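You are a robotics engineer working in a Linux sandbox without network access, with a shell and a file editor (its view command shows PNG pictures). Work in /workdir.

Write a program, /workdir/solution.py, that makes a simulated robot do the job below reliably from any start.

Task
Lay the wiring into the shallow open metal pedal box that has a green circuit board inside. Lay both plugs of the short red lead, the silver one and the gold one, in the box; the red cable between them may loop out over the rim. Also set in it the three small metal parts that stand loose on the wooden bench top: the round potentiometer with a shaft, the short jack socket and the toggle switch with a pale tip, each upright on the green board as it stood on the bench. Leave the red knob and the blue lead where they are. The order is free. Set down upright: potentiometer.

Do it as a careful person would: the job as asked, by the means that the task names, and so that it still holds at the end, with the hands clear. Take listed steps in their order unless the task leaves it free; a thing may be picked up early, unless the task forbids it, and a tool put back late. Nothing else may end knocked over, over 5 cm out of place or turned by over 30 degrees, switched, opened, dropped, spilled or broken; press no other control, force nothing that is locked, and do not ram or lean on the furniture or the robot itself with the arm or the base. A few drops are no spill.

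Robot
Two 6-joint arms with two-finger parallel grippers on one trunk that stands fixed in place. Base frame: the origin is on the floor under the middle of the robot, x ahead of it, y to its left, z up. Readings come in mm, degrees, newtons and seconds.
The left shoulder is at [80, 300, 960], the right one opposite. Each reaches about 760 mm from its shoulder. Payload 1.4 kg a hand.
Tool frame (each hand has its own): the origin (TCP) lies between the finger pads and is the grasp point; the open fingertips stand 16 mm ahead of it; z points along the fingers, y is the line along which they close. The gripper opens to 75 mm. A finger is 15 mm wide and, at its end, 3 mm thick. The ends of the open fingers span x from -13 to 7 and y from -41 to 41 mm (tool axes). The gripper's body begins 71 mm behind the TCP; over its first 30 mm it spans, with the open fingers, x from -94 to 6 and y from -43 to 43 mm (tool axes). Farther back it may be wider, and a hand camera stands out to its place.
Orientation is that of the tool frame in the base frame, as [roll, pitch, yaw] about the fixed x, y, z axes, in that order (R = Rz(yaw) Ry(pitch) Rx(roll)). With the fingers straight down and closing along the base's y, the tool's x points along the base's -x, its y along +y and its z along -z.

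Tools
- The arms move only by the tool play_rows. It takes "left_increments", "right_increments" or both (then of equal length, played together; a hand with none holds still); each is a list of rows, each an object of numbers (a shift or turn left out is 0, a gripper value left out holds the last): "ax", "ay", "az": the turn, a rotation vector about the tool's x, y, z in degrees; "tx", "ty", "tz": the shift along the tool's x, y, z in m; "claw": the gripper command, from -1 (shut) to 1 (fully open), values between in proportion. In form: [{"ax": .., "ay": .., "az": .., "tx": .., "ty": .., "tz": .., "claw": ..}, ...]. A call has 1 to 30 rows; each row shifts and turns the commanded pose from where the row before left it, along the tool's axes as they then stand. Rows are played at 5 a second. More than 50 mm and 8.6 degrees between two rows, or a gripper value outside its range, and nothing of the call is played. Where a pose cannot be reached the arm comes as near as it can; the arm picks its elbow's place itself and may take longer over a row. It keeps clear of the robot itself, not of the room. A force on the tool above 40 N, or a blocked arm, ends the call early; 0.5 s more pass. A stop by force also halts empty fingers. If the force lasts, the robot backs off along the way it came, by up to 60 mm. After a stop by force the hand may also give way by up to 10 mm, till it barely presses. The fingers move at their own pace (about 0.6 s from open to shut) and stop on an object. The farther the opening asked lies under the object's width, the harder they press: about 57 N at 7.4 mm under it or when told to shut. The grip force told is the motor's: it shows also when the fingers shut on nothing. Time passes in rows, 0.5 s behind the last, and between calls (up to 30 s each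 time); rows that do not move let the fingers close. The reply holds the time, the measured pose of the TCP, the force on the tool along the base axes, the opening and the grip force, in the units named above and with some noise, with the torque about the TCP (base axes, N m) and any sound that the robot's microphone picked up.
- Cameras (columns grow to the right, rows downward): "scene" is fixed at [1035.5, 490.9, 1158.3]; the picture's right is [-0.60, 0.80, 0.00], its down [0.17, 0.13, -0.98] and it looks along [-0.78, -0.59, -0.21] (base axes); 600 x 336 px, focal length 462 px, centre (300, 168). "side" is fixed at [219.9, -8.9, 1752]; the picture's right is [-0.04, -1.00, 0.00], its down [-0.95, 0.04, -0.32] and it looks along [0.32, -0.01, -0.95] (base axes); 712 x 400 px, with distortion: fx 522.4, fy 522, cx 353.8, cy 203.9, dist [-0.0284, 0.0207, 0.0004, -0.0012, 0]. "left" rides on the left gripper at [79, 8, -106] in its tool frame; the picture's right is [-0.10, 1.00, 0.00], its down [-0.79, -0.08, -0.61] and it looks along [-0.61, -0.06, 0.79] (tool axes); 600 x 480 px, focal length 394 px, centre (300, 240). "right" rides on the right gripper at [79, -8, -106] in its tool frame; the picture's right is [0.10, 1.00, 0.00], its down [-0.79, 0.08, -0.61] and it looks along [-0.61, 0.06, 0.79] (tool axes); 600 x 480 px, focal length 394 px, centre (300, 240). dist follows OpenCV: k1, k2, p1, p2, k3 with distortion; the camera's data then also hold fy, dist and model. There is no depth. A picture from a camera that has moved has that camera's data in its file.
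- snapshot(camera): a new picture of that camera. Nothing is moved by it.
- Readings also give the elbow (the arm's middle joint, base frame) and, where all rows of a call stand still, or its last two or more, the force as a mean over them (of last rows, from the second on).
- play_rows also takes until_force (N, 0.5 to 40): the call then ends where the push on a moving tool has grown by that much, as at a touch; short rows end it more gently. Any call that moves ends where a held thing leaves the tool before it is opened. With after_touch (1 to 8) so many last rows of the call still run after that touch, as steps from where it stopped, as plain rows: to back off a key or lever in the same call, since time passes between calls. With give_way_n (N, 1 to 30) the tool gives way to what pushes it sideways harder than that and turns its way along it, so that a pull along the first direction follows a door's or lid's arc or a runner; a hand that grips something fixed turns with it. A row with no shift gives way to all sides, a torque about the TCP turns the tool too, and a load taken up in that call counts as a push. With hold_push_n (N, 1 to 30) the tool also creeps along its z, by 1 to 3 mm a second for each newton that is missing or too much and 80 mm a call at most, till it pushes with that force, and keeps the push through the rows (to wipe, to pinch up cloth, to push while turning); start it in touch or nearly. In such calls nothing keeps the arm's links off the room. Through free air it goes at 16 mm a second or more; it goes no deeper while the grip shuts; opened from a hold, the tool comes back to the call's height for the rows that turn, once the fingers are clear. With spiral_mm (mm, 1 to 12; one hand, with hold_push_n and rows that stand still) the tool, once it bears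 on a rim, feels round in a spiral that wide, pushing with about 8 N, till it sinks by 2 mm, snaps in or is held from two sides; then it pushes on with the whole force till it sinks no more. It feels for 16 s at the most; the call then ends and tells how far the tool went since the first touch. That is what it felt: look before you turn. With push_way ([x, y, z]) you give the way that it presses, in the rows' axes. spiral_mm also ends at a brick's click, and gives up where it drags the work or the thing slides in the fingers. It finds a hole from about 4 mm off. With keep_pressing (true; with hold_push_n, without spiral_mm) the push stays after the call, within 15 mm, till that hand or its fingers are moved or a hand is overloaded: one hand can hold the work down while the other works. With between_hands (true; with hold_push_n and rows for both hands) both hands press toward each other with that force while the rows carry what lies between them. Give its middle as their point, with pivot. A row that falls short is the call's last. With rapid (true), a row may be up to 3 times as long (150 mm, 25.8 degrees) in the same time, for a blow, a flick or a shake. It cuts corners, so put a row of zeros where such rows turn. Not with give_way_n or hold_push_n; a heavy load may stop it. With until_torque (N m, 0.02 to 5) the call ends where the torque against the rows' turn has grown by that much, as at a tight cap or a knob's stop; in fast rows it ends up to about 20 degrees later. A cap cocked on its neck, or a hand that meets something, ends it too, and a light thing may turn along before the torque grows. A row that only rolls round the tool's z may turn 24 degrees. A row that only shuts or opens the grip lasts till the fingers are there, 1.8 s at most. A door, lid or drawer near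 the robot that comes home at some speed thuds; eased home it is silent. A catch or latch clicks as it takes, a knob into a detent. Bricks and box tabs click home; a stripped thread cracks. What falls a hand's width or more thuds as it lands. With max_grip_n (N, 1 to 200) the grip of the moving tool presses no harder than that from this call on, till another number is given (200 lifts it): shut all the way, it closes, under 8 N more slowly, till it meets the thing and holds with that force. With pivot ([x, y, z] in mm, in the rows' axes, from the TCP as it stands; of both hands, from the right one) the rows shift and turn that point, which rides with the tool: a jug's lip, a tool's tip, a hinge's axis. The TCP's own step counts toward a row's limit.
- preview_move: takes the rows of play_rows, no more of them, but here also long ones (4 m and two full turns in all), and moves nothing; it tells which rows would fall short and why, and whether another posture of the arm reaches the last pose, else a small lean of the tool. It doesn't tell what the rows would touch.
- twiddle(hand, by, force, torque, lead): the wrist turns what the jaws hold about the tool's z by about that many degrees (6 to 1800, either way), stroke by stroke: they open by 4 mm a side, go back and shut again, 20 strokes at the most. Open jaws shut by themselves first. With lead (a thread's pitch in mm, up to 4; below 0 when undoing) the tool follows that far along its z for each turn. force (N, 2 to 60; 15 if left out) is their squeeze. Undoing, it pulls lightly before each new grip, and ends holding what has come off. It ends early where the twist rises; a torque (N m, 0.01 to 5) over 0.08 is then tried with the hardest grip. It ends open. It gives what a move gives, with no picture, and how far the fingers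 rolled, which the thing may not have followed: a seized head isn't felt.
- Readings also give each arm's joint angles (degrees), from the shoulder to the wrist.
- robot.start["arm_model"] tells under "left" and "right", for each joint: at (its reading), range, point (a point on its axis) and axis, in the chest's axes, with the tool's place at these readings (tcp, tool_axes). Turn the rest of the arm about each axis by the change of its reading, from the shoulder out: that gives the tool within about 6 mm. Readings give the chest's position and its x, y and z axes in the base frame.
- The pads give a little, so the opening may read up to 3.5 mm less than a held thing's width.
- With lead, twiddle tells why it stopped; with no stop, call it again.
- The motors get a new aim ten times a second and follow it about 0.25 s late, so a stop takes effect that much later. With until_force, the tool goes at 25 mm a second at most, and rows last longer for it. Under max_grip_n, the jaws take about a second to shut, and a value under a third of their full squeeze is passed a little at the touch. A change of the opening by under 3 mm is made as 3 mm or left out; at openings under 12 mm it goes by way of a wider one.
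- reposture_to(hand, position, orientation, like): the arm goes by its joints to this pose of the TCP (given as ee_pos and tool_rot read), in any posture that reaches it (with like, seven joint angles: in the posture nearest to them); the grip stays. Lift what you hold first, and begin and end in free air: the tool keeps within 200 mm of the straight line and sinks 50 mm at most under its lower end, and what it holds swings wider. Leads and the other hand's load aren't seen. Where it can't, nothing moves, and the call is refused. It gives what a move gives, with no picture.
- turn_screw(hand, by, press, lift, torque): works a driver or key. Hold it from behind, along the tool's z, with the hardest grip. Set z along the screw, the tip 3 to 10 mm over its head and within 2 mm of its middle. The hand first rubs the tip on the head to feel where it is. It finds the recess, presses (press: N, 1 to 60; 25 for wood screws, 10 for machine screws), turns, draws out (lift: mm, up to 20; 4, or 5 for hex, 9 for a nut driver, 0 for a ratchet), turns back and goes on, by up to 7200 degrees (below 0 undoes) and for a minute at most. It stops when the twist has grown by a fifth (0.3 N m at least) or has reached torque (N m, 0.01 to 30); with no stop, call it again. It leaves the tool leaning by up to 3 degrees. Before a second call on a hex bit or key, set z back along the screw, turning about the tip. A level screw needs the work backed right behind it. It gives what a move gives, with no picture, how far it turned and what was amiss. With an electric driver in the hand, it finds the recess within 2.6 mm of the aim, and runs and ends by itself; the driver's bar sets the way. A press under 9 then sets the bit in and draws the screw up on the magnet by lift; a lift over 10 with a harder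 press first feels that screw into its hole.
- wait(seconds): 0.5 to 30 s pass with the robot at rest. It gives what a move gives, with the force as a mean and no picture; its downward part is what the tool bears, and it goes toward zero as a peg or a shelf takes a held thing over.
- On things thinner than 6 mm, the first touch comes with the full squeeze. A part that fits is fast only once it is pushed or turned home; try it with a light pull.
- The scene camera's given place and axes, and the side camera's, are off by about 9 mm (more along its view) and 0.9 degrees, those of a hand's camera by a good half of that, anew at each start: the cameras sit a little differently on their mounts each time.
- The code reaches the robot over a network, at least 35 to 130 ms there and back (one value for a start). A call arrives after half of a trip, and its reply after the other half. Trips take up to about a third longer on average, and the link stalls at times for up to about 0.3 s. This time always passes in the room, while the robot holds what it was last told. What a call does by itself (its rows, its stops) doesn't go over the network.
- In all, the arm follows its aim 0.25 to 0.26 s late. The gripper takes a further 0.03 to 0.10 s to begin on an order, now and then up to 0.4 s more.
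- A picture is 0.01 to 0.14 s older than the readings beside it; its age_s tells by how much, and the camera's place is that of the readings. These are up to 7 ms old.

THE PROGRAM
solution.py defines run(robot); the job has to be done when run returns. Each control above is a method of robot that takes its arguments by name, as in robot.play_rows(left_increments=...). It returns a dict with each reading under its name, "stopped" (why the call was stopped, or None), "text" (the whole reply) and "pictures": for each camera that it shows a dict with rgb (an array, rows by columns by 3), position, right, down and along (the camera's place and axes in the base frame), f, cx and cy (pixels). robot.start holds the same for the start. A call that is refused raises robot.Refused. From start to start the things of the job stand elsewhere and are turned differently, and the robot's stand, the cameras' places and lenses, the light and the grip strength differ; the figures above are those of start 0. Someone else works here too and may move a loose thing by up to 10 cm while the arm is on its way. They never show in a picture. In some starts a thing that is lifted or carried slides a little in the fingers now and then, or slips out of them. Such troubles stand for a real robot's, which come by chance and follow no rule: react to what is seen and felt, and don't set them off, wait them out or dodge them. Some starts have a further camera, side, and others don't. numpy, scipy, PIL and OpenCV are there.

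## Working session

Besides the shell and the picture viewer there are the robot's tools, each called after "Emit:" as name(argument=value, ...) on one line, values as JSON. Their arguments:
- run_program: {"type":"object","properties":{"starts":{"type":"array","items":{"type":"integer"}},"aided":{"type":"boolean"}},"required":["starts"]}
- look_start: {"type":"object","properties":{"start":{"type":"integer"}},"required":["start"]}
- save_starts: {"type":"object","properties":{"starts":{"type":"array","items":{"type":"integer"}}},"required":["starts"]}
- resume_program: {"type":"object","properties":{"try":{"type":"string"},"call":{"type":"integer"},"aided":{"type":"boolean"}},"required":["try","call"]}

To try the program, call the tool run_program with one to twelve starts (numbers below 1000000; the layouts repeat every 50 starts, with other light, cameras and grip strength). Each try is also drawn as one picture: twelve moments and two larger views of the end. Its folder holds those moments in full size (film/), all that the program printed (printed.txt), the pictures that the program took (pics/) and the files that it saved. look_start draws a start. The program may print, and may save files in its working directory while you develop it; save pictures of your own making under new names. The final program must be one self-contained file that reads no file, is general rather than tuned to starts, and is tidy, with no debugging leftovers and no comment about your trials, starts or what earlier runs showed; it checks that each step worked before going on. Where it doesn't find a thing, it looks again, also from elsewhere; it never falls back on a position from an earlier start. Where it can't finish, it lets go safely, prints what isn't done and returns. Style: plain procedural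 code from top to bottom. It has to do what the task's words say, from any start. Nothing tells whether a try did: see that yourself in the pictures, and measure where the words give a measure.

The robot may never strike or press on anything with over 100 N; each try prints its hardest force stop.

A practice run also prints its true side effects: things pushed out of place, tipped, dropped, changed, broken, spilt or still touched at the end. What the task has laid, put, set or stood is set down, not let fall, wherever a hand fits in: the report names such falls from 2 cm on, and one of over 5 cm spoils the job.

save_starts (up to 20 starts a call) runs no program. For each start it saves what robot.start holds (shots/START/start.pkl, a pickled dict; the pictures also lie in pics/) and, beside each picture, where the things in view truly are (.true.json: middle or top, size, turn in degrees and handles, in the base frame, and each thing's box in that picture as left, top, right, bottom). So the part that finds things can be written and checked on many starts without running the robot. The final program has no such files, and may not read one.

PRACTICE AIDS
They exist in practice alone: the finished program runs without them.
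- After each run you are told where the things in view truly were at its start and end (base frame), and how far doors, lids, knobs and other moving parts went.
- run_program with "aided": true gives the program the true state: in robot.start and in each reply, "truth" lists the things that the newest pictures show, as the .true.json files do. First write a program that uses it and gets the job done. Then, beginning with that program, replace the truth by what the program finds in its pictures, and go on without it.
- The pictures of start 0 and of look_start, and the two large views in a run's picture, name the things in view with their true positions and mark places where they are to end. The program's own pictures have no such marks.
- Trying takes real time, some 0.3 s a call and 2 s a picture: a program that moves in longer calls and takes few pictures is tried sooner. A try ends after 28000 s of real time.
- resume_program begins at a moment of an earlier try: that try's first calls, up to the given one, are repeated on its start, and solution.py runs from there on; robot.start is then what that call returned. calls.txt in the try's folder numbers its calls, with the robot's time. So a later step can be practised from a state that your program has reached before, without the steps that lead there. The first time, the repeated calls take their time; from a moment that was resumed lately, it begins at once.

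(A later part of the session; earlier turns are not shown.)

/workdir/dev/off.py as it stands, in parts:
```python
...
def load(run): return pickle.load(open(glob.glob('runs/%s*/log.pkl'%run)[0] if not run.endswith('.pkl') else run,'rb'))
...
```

```bash
cd /workdir && cat src/f_job.py
```

```text
# ---------------------------------------------------------------- looking for things

def locate(robot, hand, name, place):
    """Look closely around a place, from other sides if need be; tell whether the thing is there."""
    for swivel in (0, 25, -25):
        view = look_at(robot, hand, np.r_[place[:2], BENCH + 10], 200, swivel)
        p, u, score = search(view, name, place, 160)
        note('locate', name, swivel, p, u, round(score, 2), err(robot, name, p, u))
        if score > 0.42:
            SEEN[name] = p, u
            return True
        if score > 0.25:
            place = p
    return False


def find(robot, hand, names):
    """Find these things: where they were last seen, else by looking over the bench."""
    missing = [name for name in names if not (name in SEEN and locate(robot, hand, name, SEEN.pop(name)[0]))]
    for x, y in ((520, 170), (420, 200), (630, 200), (520, 320), (620, 20), (420, 20), (520, -120), (330, 120)):
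        if not missing:
            return
        place = np.array([x, y * SIDE[hand], BENCH])
        view = look_at(robot, hand, place, 300)
        for name, (p, _, score) in [(name, search(view, name, place, 220)) for name in missing]:
            note('survey', (x, y), name, p, round(score, 2), err(robot, name, p, _))
            if score > 0.25 and locate(robot, hand, name, p):
                missing.remove(name)
    if missing:
        raise Trouble(f"the {missing[0]} is not to be found")


def in_sight(view, point):
    """Whether the box leaves the camera's line to a point free."""
    ray = np.linspace(view["eye"], point, 40)
    return not ((over_box(ray) > 0) & (ray[:, 2] < BENCH + RIM[2] + 2)).any()


def track(robot, hand, name):
    """Measure a thing again from close by; gives how far off it was."""
    view, before = look(robot, hand), grip_point(name)
    p, u, score = refine(view, name, *SEEN[name], (3, 3, 2), (4, 4, 1) if name in PLUGS else (0, 0, 0))
    note('track', name, p - SEEN[name][0], round(score, 2), in_sight(view, SEEN[name][0] + UP * 4), err(robot, name, p, u))
    if score > 0.33:
        SEEN[name] = p, u
    elif in_sight(view, SEEN[name][0] + UP * 4):
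        raise Trouble(f"the {name} is no longer where it was")
    return norm(grip_point(name) - before)


def follow_box(view):
    """Take over the box's place from a view, moving what stands in it along; tell whether it shows."""
    p0, R0 = WORLD["box"]
    p, R, count = fit_board(view, p0, R0)
    note('box', count, p + R[:, 2] * BOARD[2] - p0 - UP * BOARD[2], np.degrees(unrot(R @ R0.T)))
    if count < 24:
        box = find_board(view, 38)
        if box is None:
            return False
        p, R = box
    WORLD["box"] = p, R = np.r_[(p + R[:, 2] * BOARD[2])[:2], BENCH], turn(heading(R[:, 0]))
    for name in PLACED:
        SEEN[name] = p + R @ R0.T @ (SEEN[name][0] - p0), R @ R0.T @ SEEN[name][1]
    return True


def is_in_place(name):
    p, u = SEEN[name]
    if name in PLUGS:
        return over_box(p + np.outer([-44, 18], u)).min() > 0
    return over_box(p) > 9 and u[2] > 0.95


def inspect_box(robot, hand):
    """Check that the box and all that was put in it are still there; what is not has to be done again."""
    unseen, box_seen = list(PLACED), False
    for swivel, distance in ((0, 200), (25, 200), (-25, 200), (0, 300)):
        view = look_at(robot, hand, WORLD["box"][0] + UP * BOARD[2], distance, swivel)
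        box_seen |= follow_box(view)
        for name in list(unseen):
            p, u, score = search(view, name, SEEN[name][0], 20)
            note('inspect', name, swivel, None if p is None else p - SEEN[name][0], round(score, 2), err(robot, name, p, u))
            if score > 0.38:
                SEEN[name] = p, u
                unseen.remove(name)
        if box_seen and not unseen:
            break
    PLACED[:] = [name for name in PLACED if name not in unseen and is_in_place(name)]


# ---------------------------------------------------------------- handling

def pick_up(robot, hand, name, tilt):
    for attempt in range(4):
        R, width = plan_grasp(hand, name, tilt)
        travel(robot, hand, *above(hand, grip_point(name) - R @ pad(name), R, 38), width, pace=20)
        if track(robot, hand, name) < 5:
            break
    else:
        raise Trouble(f"the {name} does not keep still")
    note('grasp', name, 'tilt', round(tilt), round(angle_between(R[:, 2], -UP)), 'az', round(heading(R[:, 2])), 'w', width)
    for attempt in range(3):
        p = grip_point(name) - R @ pad(name)
        glide(robot, hand, p, R, pace=5)
        note('glided', true_pose(hand)[0] - p)
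        settle(robot, hand, p, R, 1.5, 1.2)
        note('at grasp', true_pose(hand)[0] - p)
        if track(robot, hand, name) < 2.5:
            break
    p, R = true_pose(hand)
    axis = unit((SEEN[name][1] @ R) * [1, 0, 1])
    origin = ((grip_point(name) - p) @ R) * [1, 0, 1] - axis * THINGS[name]["grip"]
    ARM[hand]["load"] = name, origin, axis
    set_fingers(robot, hand, 0, max_grip_n=40 if name in PLUGS else 30)
    note('closed', ARM[hand]["width"], origin)
    check_grip(hand)
    glide(robot, hand, *above(hand, p, R, 14), pace=5)
    check_grip(hand)


def check_grip(hand):
    if ARM[hand]["width"] < 2:
        raise Trouble(f"the {ARM[hand]['load'][0]} is not in the fingers")


def measure_load(robot, hand):
    """See how the thing sits in the fingers; gives how far its ends were off."""
    check_grip(hand)
    name, origin, axis = ARM[hand]["load"]
    view = look(robot, hand)
    p, R = true_pose(hand, view["q"])
    for scale in (1, 3):
        seen, u, score = refine(view, name, p + R @ origin, R @ axis, np.full(3, 2.5 * scale), np.full(3, 4 * scale), False)
        note('load', name, scale, seen - p - R @ origin, u, round(angle_between(u, R @ axis)), round(score, 2), err(robot, name, seen, u))
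        if score > 0.4:
            ARM[hand]["load"] = name, (seen - p) @ R, u @ R
            break
    bp, bR, count = fit_board(view, *WORLD["box"])
    note('hover box', count, bp + bR[:, 2] * BOARD[2] - WORLD["box"][0] - UP * BOARD[2], np.degrees(unrot(bR @ WORLD["box"][1].T)))
    return norm(ARM[hand]["load"][1] - origin) + 0.5 * angle_between(ARM[hand]["load"][2], axis)


def touch_down(robot, hand, p):
    """Lower the hand onto a position, or until what it holds bears on something."""
    arm = ARM[hand]
    for step in range(15):
        miss, (now, R) = p - true_pose(hand)[0], arm["command"]
        note('  down', -miss, now - arm["read"][0])
        if miss[2] > -1.5:
            return
        before = arm["read"][0][2]
        move = np.clip(miss * [0.5, 0.5, 0.8], [-2, -2, -4], 2)
        play(robot, hand, [(now + move / 2, R), (now + move, R)])
        if before - arm["read"][0][2] < 0.7 and arm["read"][0][2] - arm["command"][0][2] > 10:
            play(robot, hand, [(arm["read"][0] - UP * 4, R)])
            return


def set_down(robot, hand, p, u):
    """Carry the load to a pose and let go of it there."""
    name = ARM[hand]["load"][0]
    for attempt in range(3):
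        target, R = plan_release(hand, *ARM[hand]["load"], p, u)
        travel(robot, hand, *above(hand, target, R, 18), pace=12)
        if measure_load(robot, hand) < 5:
            break
    target, R = plan_release(hand, *ARM[hand]["load"], p, u)
    note('release', name, 'tilt', round(angle_between(R[:, 2], -UP)), 'az', round(heading(R[:, 2])), 'miss', round(angle_between(R @ ARM[hand]["load"][2], u)))
    glide(robot, hand, target + UP * 10, R, pace=5)
    note('at 10', true_pose(hand)[0] - target)
    settle(robot, hand, target + UP * 10, R, 1.2, 5)
    note('settled', true_pose(hand)[0] - target)
    glide(robot, hand, target + UP * 3, R, pace=3)
    touch_down(robot, hand, target)
    note('touched', true_pose(hand)[0] - target)
    look(robot, hand)
    note('   truth', err(robot, name, p, u))
    if true_pose(hand)[0][2] > target[2] + 6:
        glide(robot, hand, *above(hand, target, R, 25), pace=5)
        raise Trouble(f"something is in the way of the {name}")
    SEEN[name] = p, u
    let_go(robot, hand)


def let_go(robot, hand):
    arm = ARM[hand]
    set_fingers(robot, hand, max(arm["width"] + 12, 16))
    arm["load"] = None
    glide(robot, hand, *above(hand, *true_pose(hand), 30), pace=5)


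def recover(robot, hand):
    """After trouble, put back what is still held and lift the hand clear."""
    arm = ARM[hand]
    if arm["load"] and arm["width"] > 2:
        try:
            set_down(robot, hand, *SEEN[arm["load"][0]])
        except Trouble:
            touch_down(robot, hand, true_pose(hand)[0] - UP * 60)
            let_go(robot, hand)
    else:
        arm["load"] = None
        glide(robot, hand, *above(hand, *true_pose(hand), 30), pace=6)


# ---------------------------------------------------------------- the job

def start_up(robot):
    for hand in SIDE:
        set_up_arm(hand, robot.start)
        make_view(hand, robot.start["pictures"][hand])
        p, R = true_pose(hand)
        glide(robot, hand, p + [-30, 0, 90], R, pace=25)
        park(robot, hand)
    calibrate(robot, "right")
    park(robot, "right")
    calibrate(robot, "left")


def put_in(robot, hand, name):
    kind = PARTS if name in PARTS else PLUGS
    find(robot, hand, [other for other in kind[::-1] if other == name or other not in SEEN])
    if not is_in_place(name):
        layout = plan_layout()
        note('layout', round(layout_gaps(layout | {other: SEEN[other] for other in PLACED}).min(), 1), layout[name][0], round(heading(layout[name][1])))
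        pick_up(robot, hand, name, plan_tilt(hand, name, *layout[name]))
        set_down(robot, hand, *layout[name])
    PLACED.append(name)


def run(robot):
    start_up(robot)
    hand = "left"
    for attempt in range(12):
        names = [name for name in THINGS if name not in PLACED]
        if not names:
            break
        if hand != ("left" if names[0] in PARTS else "right"):
            park(robot, hand)
            hand = "left" if names[0] in PARTS else "right"
        note('=====', names[0], robot.t, robot.n)
        try:
            put_in(robot, hand, names[0])
        except Trouble as trouble:
            print(trouble)
            note('TROUBLE', trouble)
            recover(robot, hand)
        inspect_box(robot, hand)
    park(robot, hand)
    for name in THINGS:
        if name not in PLACED:
            print("Not done:", name)
```

```bash
cd /workdir && ls runs | tail -30 && ls runs/014_start4 && cat dev/off.py dev/show.py dev/t15.py && cat runs/014_start4/notes.txt | cut -c1-200 | head -150
```

```text
003_start0
004_start0
005_start0
005_start14
005_start22
006_start0
007_start0
008_start0
009_start0
010_start0
011_start0
012_start0
013_start0
014_start1
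014_start2
014_start3
014_start4
014_start5
014_start6
015_start0
015_start1
015_start3
015_start6
calls.txt
film
film.png
log.pkl
notes.txt
pics
plays.pkl
printed.txt
solution.py
# offline helpers: load the source and logs
import pickle,sys,cv2,numpy as np,glob,os
os.chdir('/workdir')
G=globals()
for f in sorted(glob.glob('src/[a-x]_*.py')): exec(compile(open(f).read(),f,'exec'),G)
np.set_printoptions(precision=1,suppress=True,linewidth=200)
def load(run): return pickle.load(open(glob.glob('runs/%s*/log.pkl'%run)[0] if not run.endswith('.pkl') else run,'rb'))
def view_of(e,final=None):
    h=e['h']; ARM[h]=dict(e['arm'])
    if final is not None:
        last=[x for x in final if x['h']==h][-1]['arm']; ARM[h]['errors']=last['errors']; ARM[h]['mount']=last['mount']
    pats=WORLD.get('patterns'); WORLD.clear(); WORLD.update((final[-1] if final else e)['world'])
    if pats: WORLD['patterns']=pats
    pic=dict(e['pic']); pic['rgb']=cv2.imdecode(pic['png'],1)
    v=make_view(h,pic); v['raw']=pic['rgb']; return v
def crop(v,centre,half,size=600,draw=None):
    """upright crop around a world point with polylines"""
    c=project(v,centre); s=size/(2*half)
    M=np.array([[-s,0,size/2+s*c[0]],[0,-s,size/2+s*c[1]]])
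    im=cv2.warpAffine(v['raw'],M,(size,size),flags=cv2.INTER_CUBIC)[...,::-1].copy()
    for pts,col in draw or []:
        px=project(v,np.asarray(pts,float))@M[:,:2].T+M[:,2]
        if len(px)==1: cv2.circle(im,tuple(np.round(px[0]).astype(int)),2,col,-1)
        else: cv2.polylines(im,[np.round(px*16).astype(np.int32)],False,col,1,cv2.LINE_AA,4)
    return im
def sheet(ims,cols,name='m.png'):
    ims=list(ims)
    while len(ims)%cols: ims.append(ims[0]*0)
    cv2.imwrite('/workdir/'+name,np.vstack([np.hstack(ims[i:i+cols]) for i in range(0,len(ims),cols)]))
def label(im,t,row=0):
    cv2.putText(im,t,(4,14+14*row),0,.42,(0,255,255),1); return im
def rect(p,R,hx,hy,z): return [p+R@[a*hx,b*hy,z] for a,b in((1,1),(1,-1),(-1,-1),(-1,1),(1,1))]
# show.py run cols size idx...   (crops around the fingertips for low views, around the box for inspections)
exec(open('/workdir/dev/off.py').read())
L=load(sys.argv[1]); cols=int(sys.argv[2]); size=int(sys.argv[3]); ims=[]
for a in sys.argv[4:]:
    half=None
    if ':' in a: a,half=a.split(':'); half=int(half)
    e=L[int(a)]; v=view_of(e); p,R=true_pose(e['h'],v['q'])
    if half==0: im=cv2.resize(v['raw'][::-1,::-1,::-1],(size,size))
    elif 'inspect_box' in e['tag'] or 'calibrate' in e['tag']: im=crop(v,WORLD['box'][0]+UP*30,half or 150,size)
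    elif 'look_at' in e['tag']: im=crop(v,v['eye']+v['R']@R.T.dot(R)@np.linalg.inv(v['axes'])@[-0.34,0,0.94]*200,half or 200,size)
    else: im=crop(v,p+R@[0,0,8]-UP*12,half or 130,size)
    ims.append(label(im,'%s %s t%.0f'%(a,e['tag'][1] if e['tag'][1]!='look_at' else e['tag'][2],e['t'])))
sheet(ims,cols)
exec(open('/workdir/dev/off.py').read())
def check(view,p,R):
    grid=np.mgrid[-64:65:2,-52:53:2,:1].reshape(3,-1).T+UP*BOARD[2]
    green=sample(view['green'],project(view,p+grid@R.T)); inset=(BOARD-abs(grid))[:,:2].min(1)
    return green[inset>0].mean(), green[inset<-4].sum()/(green[inset>0].sum()+1)
for run in ['013']+['014_start%d'%s for s in (1,2,4,6)]:
    L=load(run)
    for i,e in enumerate(L):
        if e['tag'][1]!='measure_load' and 'inspect_box' not in e['tag']: continue
        v=view_of(e); p,R=WORLD['box']
        print(run,i,e['tag'][1][:4],len(e['placed']),'%.2f %.3f'%check(v,p,R),' | ',' '.join('%.2f/%.2f'%check(v,p+d,R) for d in ([12,0,0],[-12,0,0],[0,12,0],[0,-12,0],[40,0,0],[-40,0,0])))
[9] ===== jack 44.5 25
[10] survey (520, 170) toggle [560.5   9.8 859.2] 0.69 | err [-3.4  6.4 -0.8] tilt 0 yaw -62.0
[11] locate toggle 0 [564.6   2.3 856.8] [0. 0. 1.] 0.69 | err [ 0.7 -1.1 -3.2] tilt 0 yaw -62.0
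[11] survey (520, 170) potentiometer [458.8 223.8 859.1] 0.62 | err [ 1.   4.4 -0.9] tilt 0 yaw -10.0
[12] locate potentiometer 0 [457.3 223.9 859.2] [0. 0. 1.] 0.69 | err [-0.4  4.5 -0.8] tilt 0 yaw -10.0
[12] survey (520, 170) jack [675.8 246.5 860.1] 0.55 | err [-2.   2.   0.1] tilt 0 yaw 25.0
[13] locate jack 0 [675.9 248.4 859.3] [0. 0. 1.] 0.71 | err [-1.9  3.9 -0.7] tilt 0 yaw 25.0
[13] layout 6.7 [583.8 -48.2 887.5] 0
[14] track jack [ 3.8 -0.9 -0.6] 0.64 True | err [ 2.   3.  -1.3] tilt 0 yaw 25.0
[14] grasp jack tilt 42 42 az -5 w 31.5
[14] glided [ 1.8 -0.9  4. ]
[14] at grasp [ 0.2  0.4 -0.6]
[15] track jack [ 0.3 -0.  -1.1] 0.59 True | err [ 2.3  3.  -2.4] tilt 0 yaw 25.0
[15] closed 7.9
[16] load jack 1 [ 0.6 -0.3 -2.5] [-0.  0.  1.] 2 0.53 | err [ 0.  -2.4  0.3] tilt 3 yaw -2.0
[16] hover box 50 [-1.6  0.1  1.2] [-0.3  0.3 -0.7]
[16] release jack tilt 44 az -34 miss 1
[16] at 10 [ 2.3 -0.3 14.9]
[16] settled [ 0.2 -0.  11.3]
[16]   down [-0.4  0.6  0.6] [-0.2 -1.2  4.7]
[16] touched [-0.4  0.6  0.6]
[17]    truth | err [ 0.9 -2.7 -0.5] tilt 1 yaw -2.0
[18] box 64 [-0.5 -1.2 -0.4] [0.3 0.1 0. ]
[18] inspect jack 0 [-2.1  2.2  0.4] 0.72 | err [-1.3 -0.5 -0.1] tilt 0 yaw -2.0
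[18] ===== potentiometer 85.8 57
[19] locate potentiometer 0 [457.5 223.6 858.7] [0. 0. 1.] 0.69 | err [ 0.5  5.5 -1.3] tilt 0 yaw -10.0
[19] layout 5.2 [558.8 -63.  887.5] 0
[20] track potentiometer [-0.5 -0.9  0.4] 0.02 True | err [-60.1  82.5  -0.8] tilt 0 yaw -16.0
[20] TROUBLE the potentiometer is no longer where it was
[21] box 64 [-0.4 -0.2 -0.7] [ 0.3  0.1 -0. ]
[21] inspect jack 0 [ 0.2  0.  -0.4] 0.71 | err [-1.1 -0.5 -0.6] tilt 0 yaw -2.0
[21] ===== potentiometer 98.0 64
[22] locate potentiometer 0 [515.4 146.3 858.6] [0. 0. 1.] 0.61 | err [-1.4  6.3 -1.4] tilt 0 yaw -16.0
[22] layout 5.2 [558.6 -63.1 887.5] 0
[23] track potentiometer [ 3.6 -5.5  1.7] 0.73 True | err [2.2 0.8 0.2] tilt 0 yaw -16.0
[24] track potentiometer [ 1.5 -0.6 -1.5] 0.69 True | err [ 3.7  0.2 -1.3] tilt 0 yaw -16.0
[24] grasp potentiometer tilt 40 40 az -19 w 28
[24] glided [-0.2  0.5  1.7]
[24] at grasp [-0.3  0.5  0.6]
[25] track potentiometer [ 0.3  0.1 -0.3] 0.68 True | err [ 4.   0.3 -1.5] tilt 0 yaw -16.0
[25] closed 4.9
[26] load potentiometer 1 [ 0.6 -0.9 -1.1] [0. 0. 1.] 3 0.5 | err [ 2.6 -3.  -1.1] tilt 2 yaw -33.0
[26] hover box 45 [ 0.3 -0.6  0.2] [0.2 0.1 0.1]
[26] release potentiometer tilt 42 az -36 miss 1
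[26] at 10 [-1.1  2.   2.2]
[26] settled [0.1 1.  9.4]
[26]   down [ 0.6  0.4 -0.2] [-1.1 -0.9  5.3]
[26] touched [ 0.6  0.4 -0.2]
[27]    truth | err [ 2.5 -2.2 -0.5] tilt 1 yaw -33.0
[28] box 49 [ 0.6 -0.1 -0.7] [0.2 0.1 0. ]
[28] inspect jack 0 [-0.1  0.1  0.2] 0.72 | err [-1.7 -0.2 -0.3] tilt 0 yaw -2.0
[28] inspect potentiometer 0 [-2.5  2.4 -0.3] 0.56 | err [-0.2  0.  -0.8] tilt 0 yaw -33.0
[28] ===== toggle 126.6 85
[29] locate toggle 0 [565.1   5.3 859. ] [0. 0. 1.] 0.67 | err [ 0.2  3.3 -1. ] tilt 0 yaw -62.0
[29] layout 3.9 [532.4 -78.3 887.5] 0
[30] track toggle [ 1.4 -0.8  1. ] 0.67 True | err [ 1.5  2.6 -0. ] tilt 0 yaw -62.0
[30] grasp toggle tilt 38 38 az -30 w 29.5
[30] glided [-0.1 -0.8  3.7]
[30] at grasp [ 1.1 -0.6  1.1]
[31] track toggle [-0.6 -0.9 -1.8] 0.64 True | err [ 0.9  1.7 -1.8] tilt 0 yaw -62.0
[31] closed 6.4
[32] load toggle 1 [-2.   0.4  3.6] [0. 0. 1.] 4 0.23 | err [-1.6 -0.5 -0.3] tilt 3 yaw -69.0
[32] load toggle 3 [-4.9  2.5  4. ] [ 0.1 -0.   1. ] 7 0.24 | err [-3.5  1.   0.1] tilt 3 yaw -69.0
[32] hover box 47 [-0.4 -0.3 -0.5] [ 0.2 -0.   0. ]
[32] release toggle tilt 40 az -39 miss 1
[32] at 10 [ 0.9  0.1 13.8]
[32] settled [ 0.9  0.1 13.8]
[32]   down [-0.6  0.6  2.1] [-0.1 -1.  -2. ]
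[32]   down [-1.   0.9 -1.9] [ 0.5 -1.6  0.3]
[32] touched [-1.   0.9 -1.9]
[33]    truth | err [ 1.8 -1.8 -1.5] tilt 0 yaw -68.0
[34] box 41 [ 2.1  3.2 -0.8] [ 0.2 -0.   0.3]
[34] inspect jack 0 [-0.5  0.2  0.1] 0.69 | err [-2.1 -0.  -0.2] tilt 0 yaw -2.0
[34] inspect potentiometer 0 [ 0.4 -0.3 -0.5] 0.56 | err [ 0.1 -0.3 -1.3] tilt 0 yaw -33.0
[34] inspect toggle 0 [-2.   0.7 -0.5] 0.7 | err [-0.3 -0.  -1. ] tilt 0 yaw -68.0
[34] ===== silver plug 157.4 107
[35] survey (520, 170) gold plug [ 519.4 -248.1  864.2] 0.64 | err [-0.5 -2.8 -2.9] tilt 90 yaw 90.0
[36] locate gold plug 0 [ 518. -251.  867.] [ 1. -0. -0.] 0.64 | err [-1.9 -5.5  0.1] tilt 90 yaw 90.0
[36] survey (520, 170) silver plug [ 517.5 -188.1  866.8] 0.56 | err [-3.  -2.8 -0.1] tilt 90 yaw -90.0
[37] locate silver plug 0 [ 519.6 -187.9  864.4] [ 1. -0.  0.] 0.59 | err [-1.  -2.5 -2.7] tilt 90 yaw -90.0
[37] layout 4.4 [598.3 -75.4 895. ] 12
[38] track silver plug [ 1.6 -0.1  2.9] 0.58 True | err [ 0.6 -2.5  0.3] tilt 90 yaw -90.0
[38] grasp silver plug tilt 36 36 az 2 w 37
[38] glided [-0.2 -0.6  0.5]
[38] at grasp [-0.2 -0.6  0.5]
[39] track silver plug [-0.8 -0.5 -0.4] 0.43 True | err [-0.1 -3.  -0.1] tilt 90 yaw -90.0
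[39] closed 14.2
[40] load silver plug 1 [ 0.3  0.2 -0.4] [1.  0.2 0. ] 1 0.49 | err [-0.8 -0.  -0.1] tilt 89 yaw -93.0
[40] hover box 37 [-2.3 -0.3 -0. ] [ 0.3 -0.1 -0.3]
[40] release silver plug tilt 36 az 17 miss 2
[40] at 10 [-1.1 -1.6 10.2]
[40] settled [-0.2 -0.1 10. ]
[40]   down [ 1.  -1.4  0.9] [-1.9  1.7 -2.5]
[40] touched [ 1.  -1.4  0.9]
[41]    truth | err [-0.1  0.3 -1. ] tilt 90 yaw -79.0
[42] box 51 [-2.3  0.4  0.7] [ 0.1 -0.2 -0.2]
[42] inspect jack 0 [ 3.2  0.6 -0.5] 0.45 | err [ 1.1  0.7 -0.8] tilt 0 yaw -2.0
[42] inspect potentiometer 0 [-0.5  0.2  1.7] 0.29 | err [-0.3 -0.1  0.4] tilt 0 yaw -33.0
[42] inspect toggle 0 [ 0.2 -0.5  1.4] 0.53 | err [-0.1 -0.5  0.4] tilt 0 yaw -68.0
[42] inspect silver plug 0 [ 4.2  1.5 -1.3] 0.62 | err [ 4.   1.3 -2.8] tilt 93 yaw -56.0
[43] box 39 [ 1.2 -1.8  1. ] [ 0.1  0.2 -0. ]
[43] inspect potentiometer 25 [0.1 0.7 1.4] 0.55 | err [0.2 0.4 0.1] tilt 0 yaw -33.0
[43] ===== gold plug 188.2 131
[44] locate gold plug 0 [ 607.2 -158.5  864. ] [0.9 0.3 0. ] 0.66 | err [ 3.5 -1.7 -4.2] tilt 89 yaw -79.0
[44] layout 3.7 [ 593.6 -103.6  895. ] 6
[45] track gold plug [-0.9  4.7  2.5] 0.58 True | err [ 2.6  3.  -1.8] tilt 89 yaw -79.0
[46] track gold plug [-1.5 -4.   0.6] 0.51 True | err [ 1.1 -1.  -1.2] tilt 89 yaw -79.0
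[46] grasp gold plug tilt 36 37 az 28 w 37
[46] glided [ 0.6 -0.5  3.8]
[46] at grasp [0.5 0.3 2.3]
[47] track gold plug [ 2.1  1.9 -1.2] 0.45 True | err [ 3.2  0.9 -2.4] tilt 89 yaw -79.0
[47] glided [-2.  -0.2  4.2]
[47] at grasp [-0.6 -0.4  3.6]
[48] track gold plug [-0.7  1.  -0.3] 0.49 True | err [ 2.5  1.9 -2.7] tilt 89 yaw -79.0
[48] closed 13.7
[49] load gold plug 1 [-3.6 -1.1 -0.9] [1.  0.2 0. ] 2 0.54 | err [ 3.8  1.2 -2. ] tilt 90 yaw -85.0
[49] hover box 28 [ 0.6  1.3 -0.8] [ 0.5 -0.5 -0.4]
[49] release gold plug tilt 38 az 4 miss 1
[49] at 10 [-2.1 -0.9  9.4]
[49] settled [ 0.6 -0.2  9.7]
[49]   down [-1.  -0.5  0.3] [0.2 1.1 0.9]
[49] touched [-1.  -0.5  0.3]
[50]    truth | err [ 5.5  0.7 -1. ] tilt 90 yaw -79.0
[51] box 42 [-1.3  1.5 -0. ] [ 0.1 -0.1  0. ]
[51] inspect jack 0 [-1.  0.  0.] 0.43 | err [ 0.1  0.7 -0.7] tilt 0 yaw -2.0
[51] inspect potentiometer 0 [-0.9 -1.   0.2] 0.29 | err [-0.6 -0.6  0.3] tilt 0 yaw -33.0
[51] inspect toggle 0 [ 0.9  0.3 -1.3] 0.51 | err [ 0.8 -0.2 -0.9] tilt 0 yaw -68.0
[51] inspect silver plug 0 [-10.7   5.7   0.2] 0.54 | err [ 1.8  0.7 -2. ] tilt 90 yaw 112.0
[51] inspect gold plug 0 [-0.7  1.1 -3.4] 0.68 | err [ 4.8  1.  -3.6] tilt 90 yaw 95.0
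[52] box 31 [ 0.8 -2.1  1.3] [ 0.1  0.5 -0.1]
[52] inspect potentiometer 25 [ 0.1 -0.1  0.3] 0.57 | err [0.3 0.3 0.3] tilt 0 yaw -33.0
[52] END 228.4 165 cpu 21.03 ['jack', 'potentiometer', 'toggle', 'silver plug', 'gold plug']
```

View /workdir/runs/014_start4/film.png

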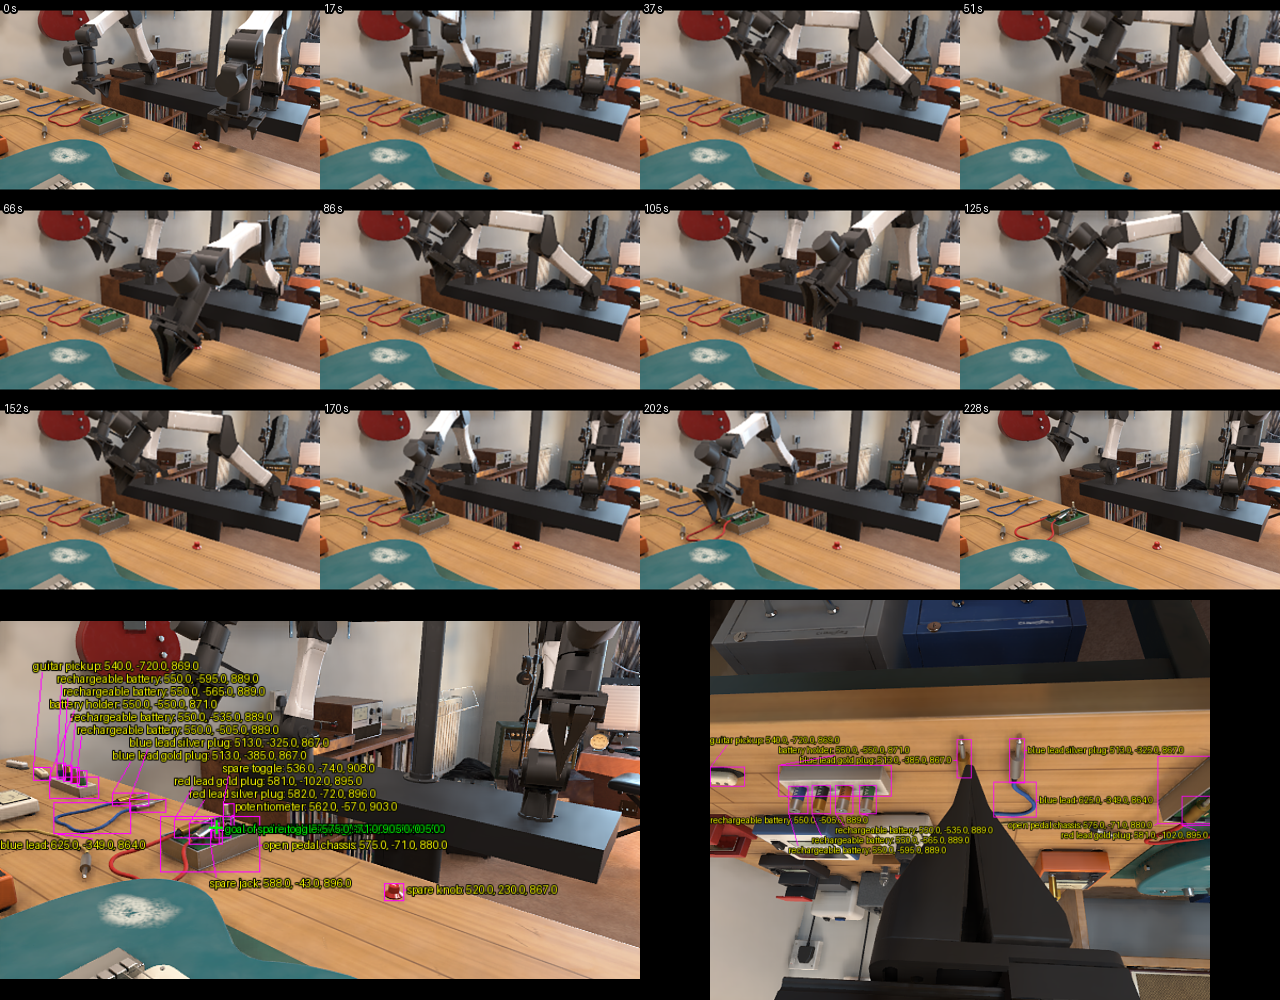

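```bash
cd /workdir && python - <<'E'
exec(open('/workdir/dev/off.py').read())
for run in ['013']+['014_start%d'%s for s in (1,2,3,4,5,6)]+['015_start%d'%s for s in (0,1,3,6)]:
    L=load(run); print(run,[round(e['world'].get('misfit',0),1) for e in L[:13]], [(h,len([x for x in L if x['h']==h][-1]['arm']['sightings'])) for h in ('left','right') if any(x['h']==h for x in L)])
E
python - <<'E'
import pickle
s=pickle.load(open('/workdir/shots/0/start.pkl','rb'))
print(s['arm_model']['left']['range'], s['arm_model']['left']['at'])
E
```

```text
013 [0, np.float64(0.1), np.float64(0.4), np.float64(0.7), np.float64(1.5), np.float64(0.9), np.float64(1.1), np.float64(1.1), np.float64(1.5), np.float64(1.6), np.float64(1.0), np.float64(1.0), np.float64(1.0)] [('left', 5), ('right', 5)]
014_start1 [0, np.float64(0.0), np.float64(0.7), np.float64(1.4), np.float64(1.5), np.float64(1.3), np.float64(1.3), np.float64(1.3), np.float64(1.3), np.float64(1.3), np.float64(1.3), np.float64(1.3), np.float64(1.3)] [('left', 5), ('right', 5)]
014_start2 [0, np.float64(0.1), np.float64(1.3), np.float64(1.4), np.float64(1.2), np.float64(1.2), np.float64(1.3), np.float64(1.2), np.float64(1.8), np.float64(2.0), np.float64(1.4), np.float64(1.4), np.float64(1.4)] [('left', 5), ('right', 5)]
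014_start3 [0, np.float64(0.0), np.float64(0.7), np.float64(3.4), np.float64(4.3), np.float64(0.9), np.float64(0.9), np.float64(0.9), np.float64(0.9), np.float64(0.9), np.float64(0.9), np.float64(0.9), np.float64(0.9)] [('left', 5), ('right', 4)]
014_start4 [0, np.float64(0.1), np.float64(0.7), np.float64(0.8), np.float64(1.5), np.float64(1.0), np.float64(1.0), np.float64(1.0), np.float64(2.0), np.float64(1.6), np.float64(2.2), np.float64(2.2), np.float64(2.2)] [('left', 5), ('right', 5)]
014_start5 [0, np.float64(0.1), np.float64(1.1), np.float64(2.5), np.float64(4.2), np.float64(4.1), np.float64(4.3), np.float64(3.9), np.float64(4.2)] [('right', 8)]
014_start6 [0, np.float64(0.1), np.float64(0.9), np.float64(1.2), np.float64(2.0), np.float64(1.9), np.float64(2.0), np.float64(1.9), np.float64(1.9), np.float64(1.9), np.float64(2.0), np.float64(2.0), np.float64(2.0)] [('left', 5), ('right', 5)]
015_start0 [0, np.float64(0.1), np.float64(0.5), np.float64(1.6), np.float64(1.6), np.float64(0.9), np.float64(0.9), np.float64(0.9), np.float64(0.9), np.float64(0.9), np.float64(0.9), np.float64(0.9), np.float64(0.9)] [('left', 5)]
015_start1 [0, np.float64(0.2), np.float64(0.7), np.float64(1.2), np.float64(1.0), np.float64(1.1), np.float64(1.1), np.float64(1.1), np.float64(1.1), np.float64(1.1), np.float64(1.1), np.float64(1.1), np.float64(1.1)] [('left', 5)]
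015_start3 [0, np.float64(0.1), np.float64(0.6), np.float64(1.0), np.float64(1.2), np.float64(1.0), np.float64(1.0), np.float64(1.0), np.float64(1.0), np.float64(1.0), np.float64(1.0), np.float64(1.0), np.float64(1.0)] [('left', 5)]
015_start6 [0, np.float64(0.0), np.float64(0.4), np.float64(1.6), np.float64(1.8), np.float64(1.1), np.float64(1.1), np.float64(1.1), np.float64(1.1), np.float64(1.1), np.float64(1.1), np.float64(1.1), np.float64(1.1)] [('left', 5)]
[[-148.0, 173.0], [-88.0, 118.0], [0.0, 0.0], [2.0, 175.0], [-88.0, 88.0], [2.0, 178.0], [-118.0, 118.0]] [0.21, 26.57, 0.0, 93.29, 59.77, 89.64, -0.22]
```

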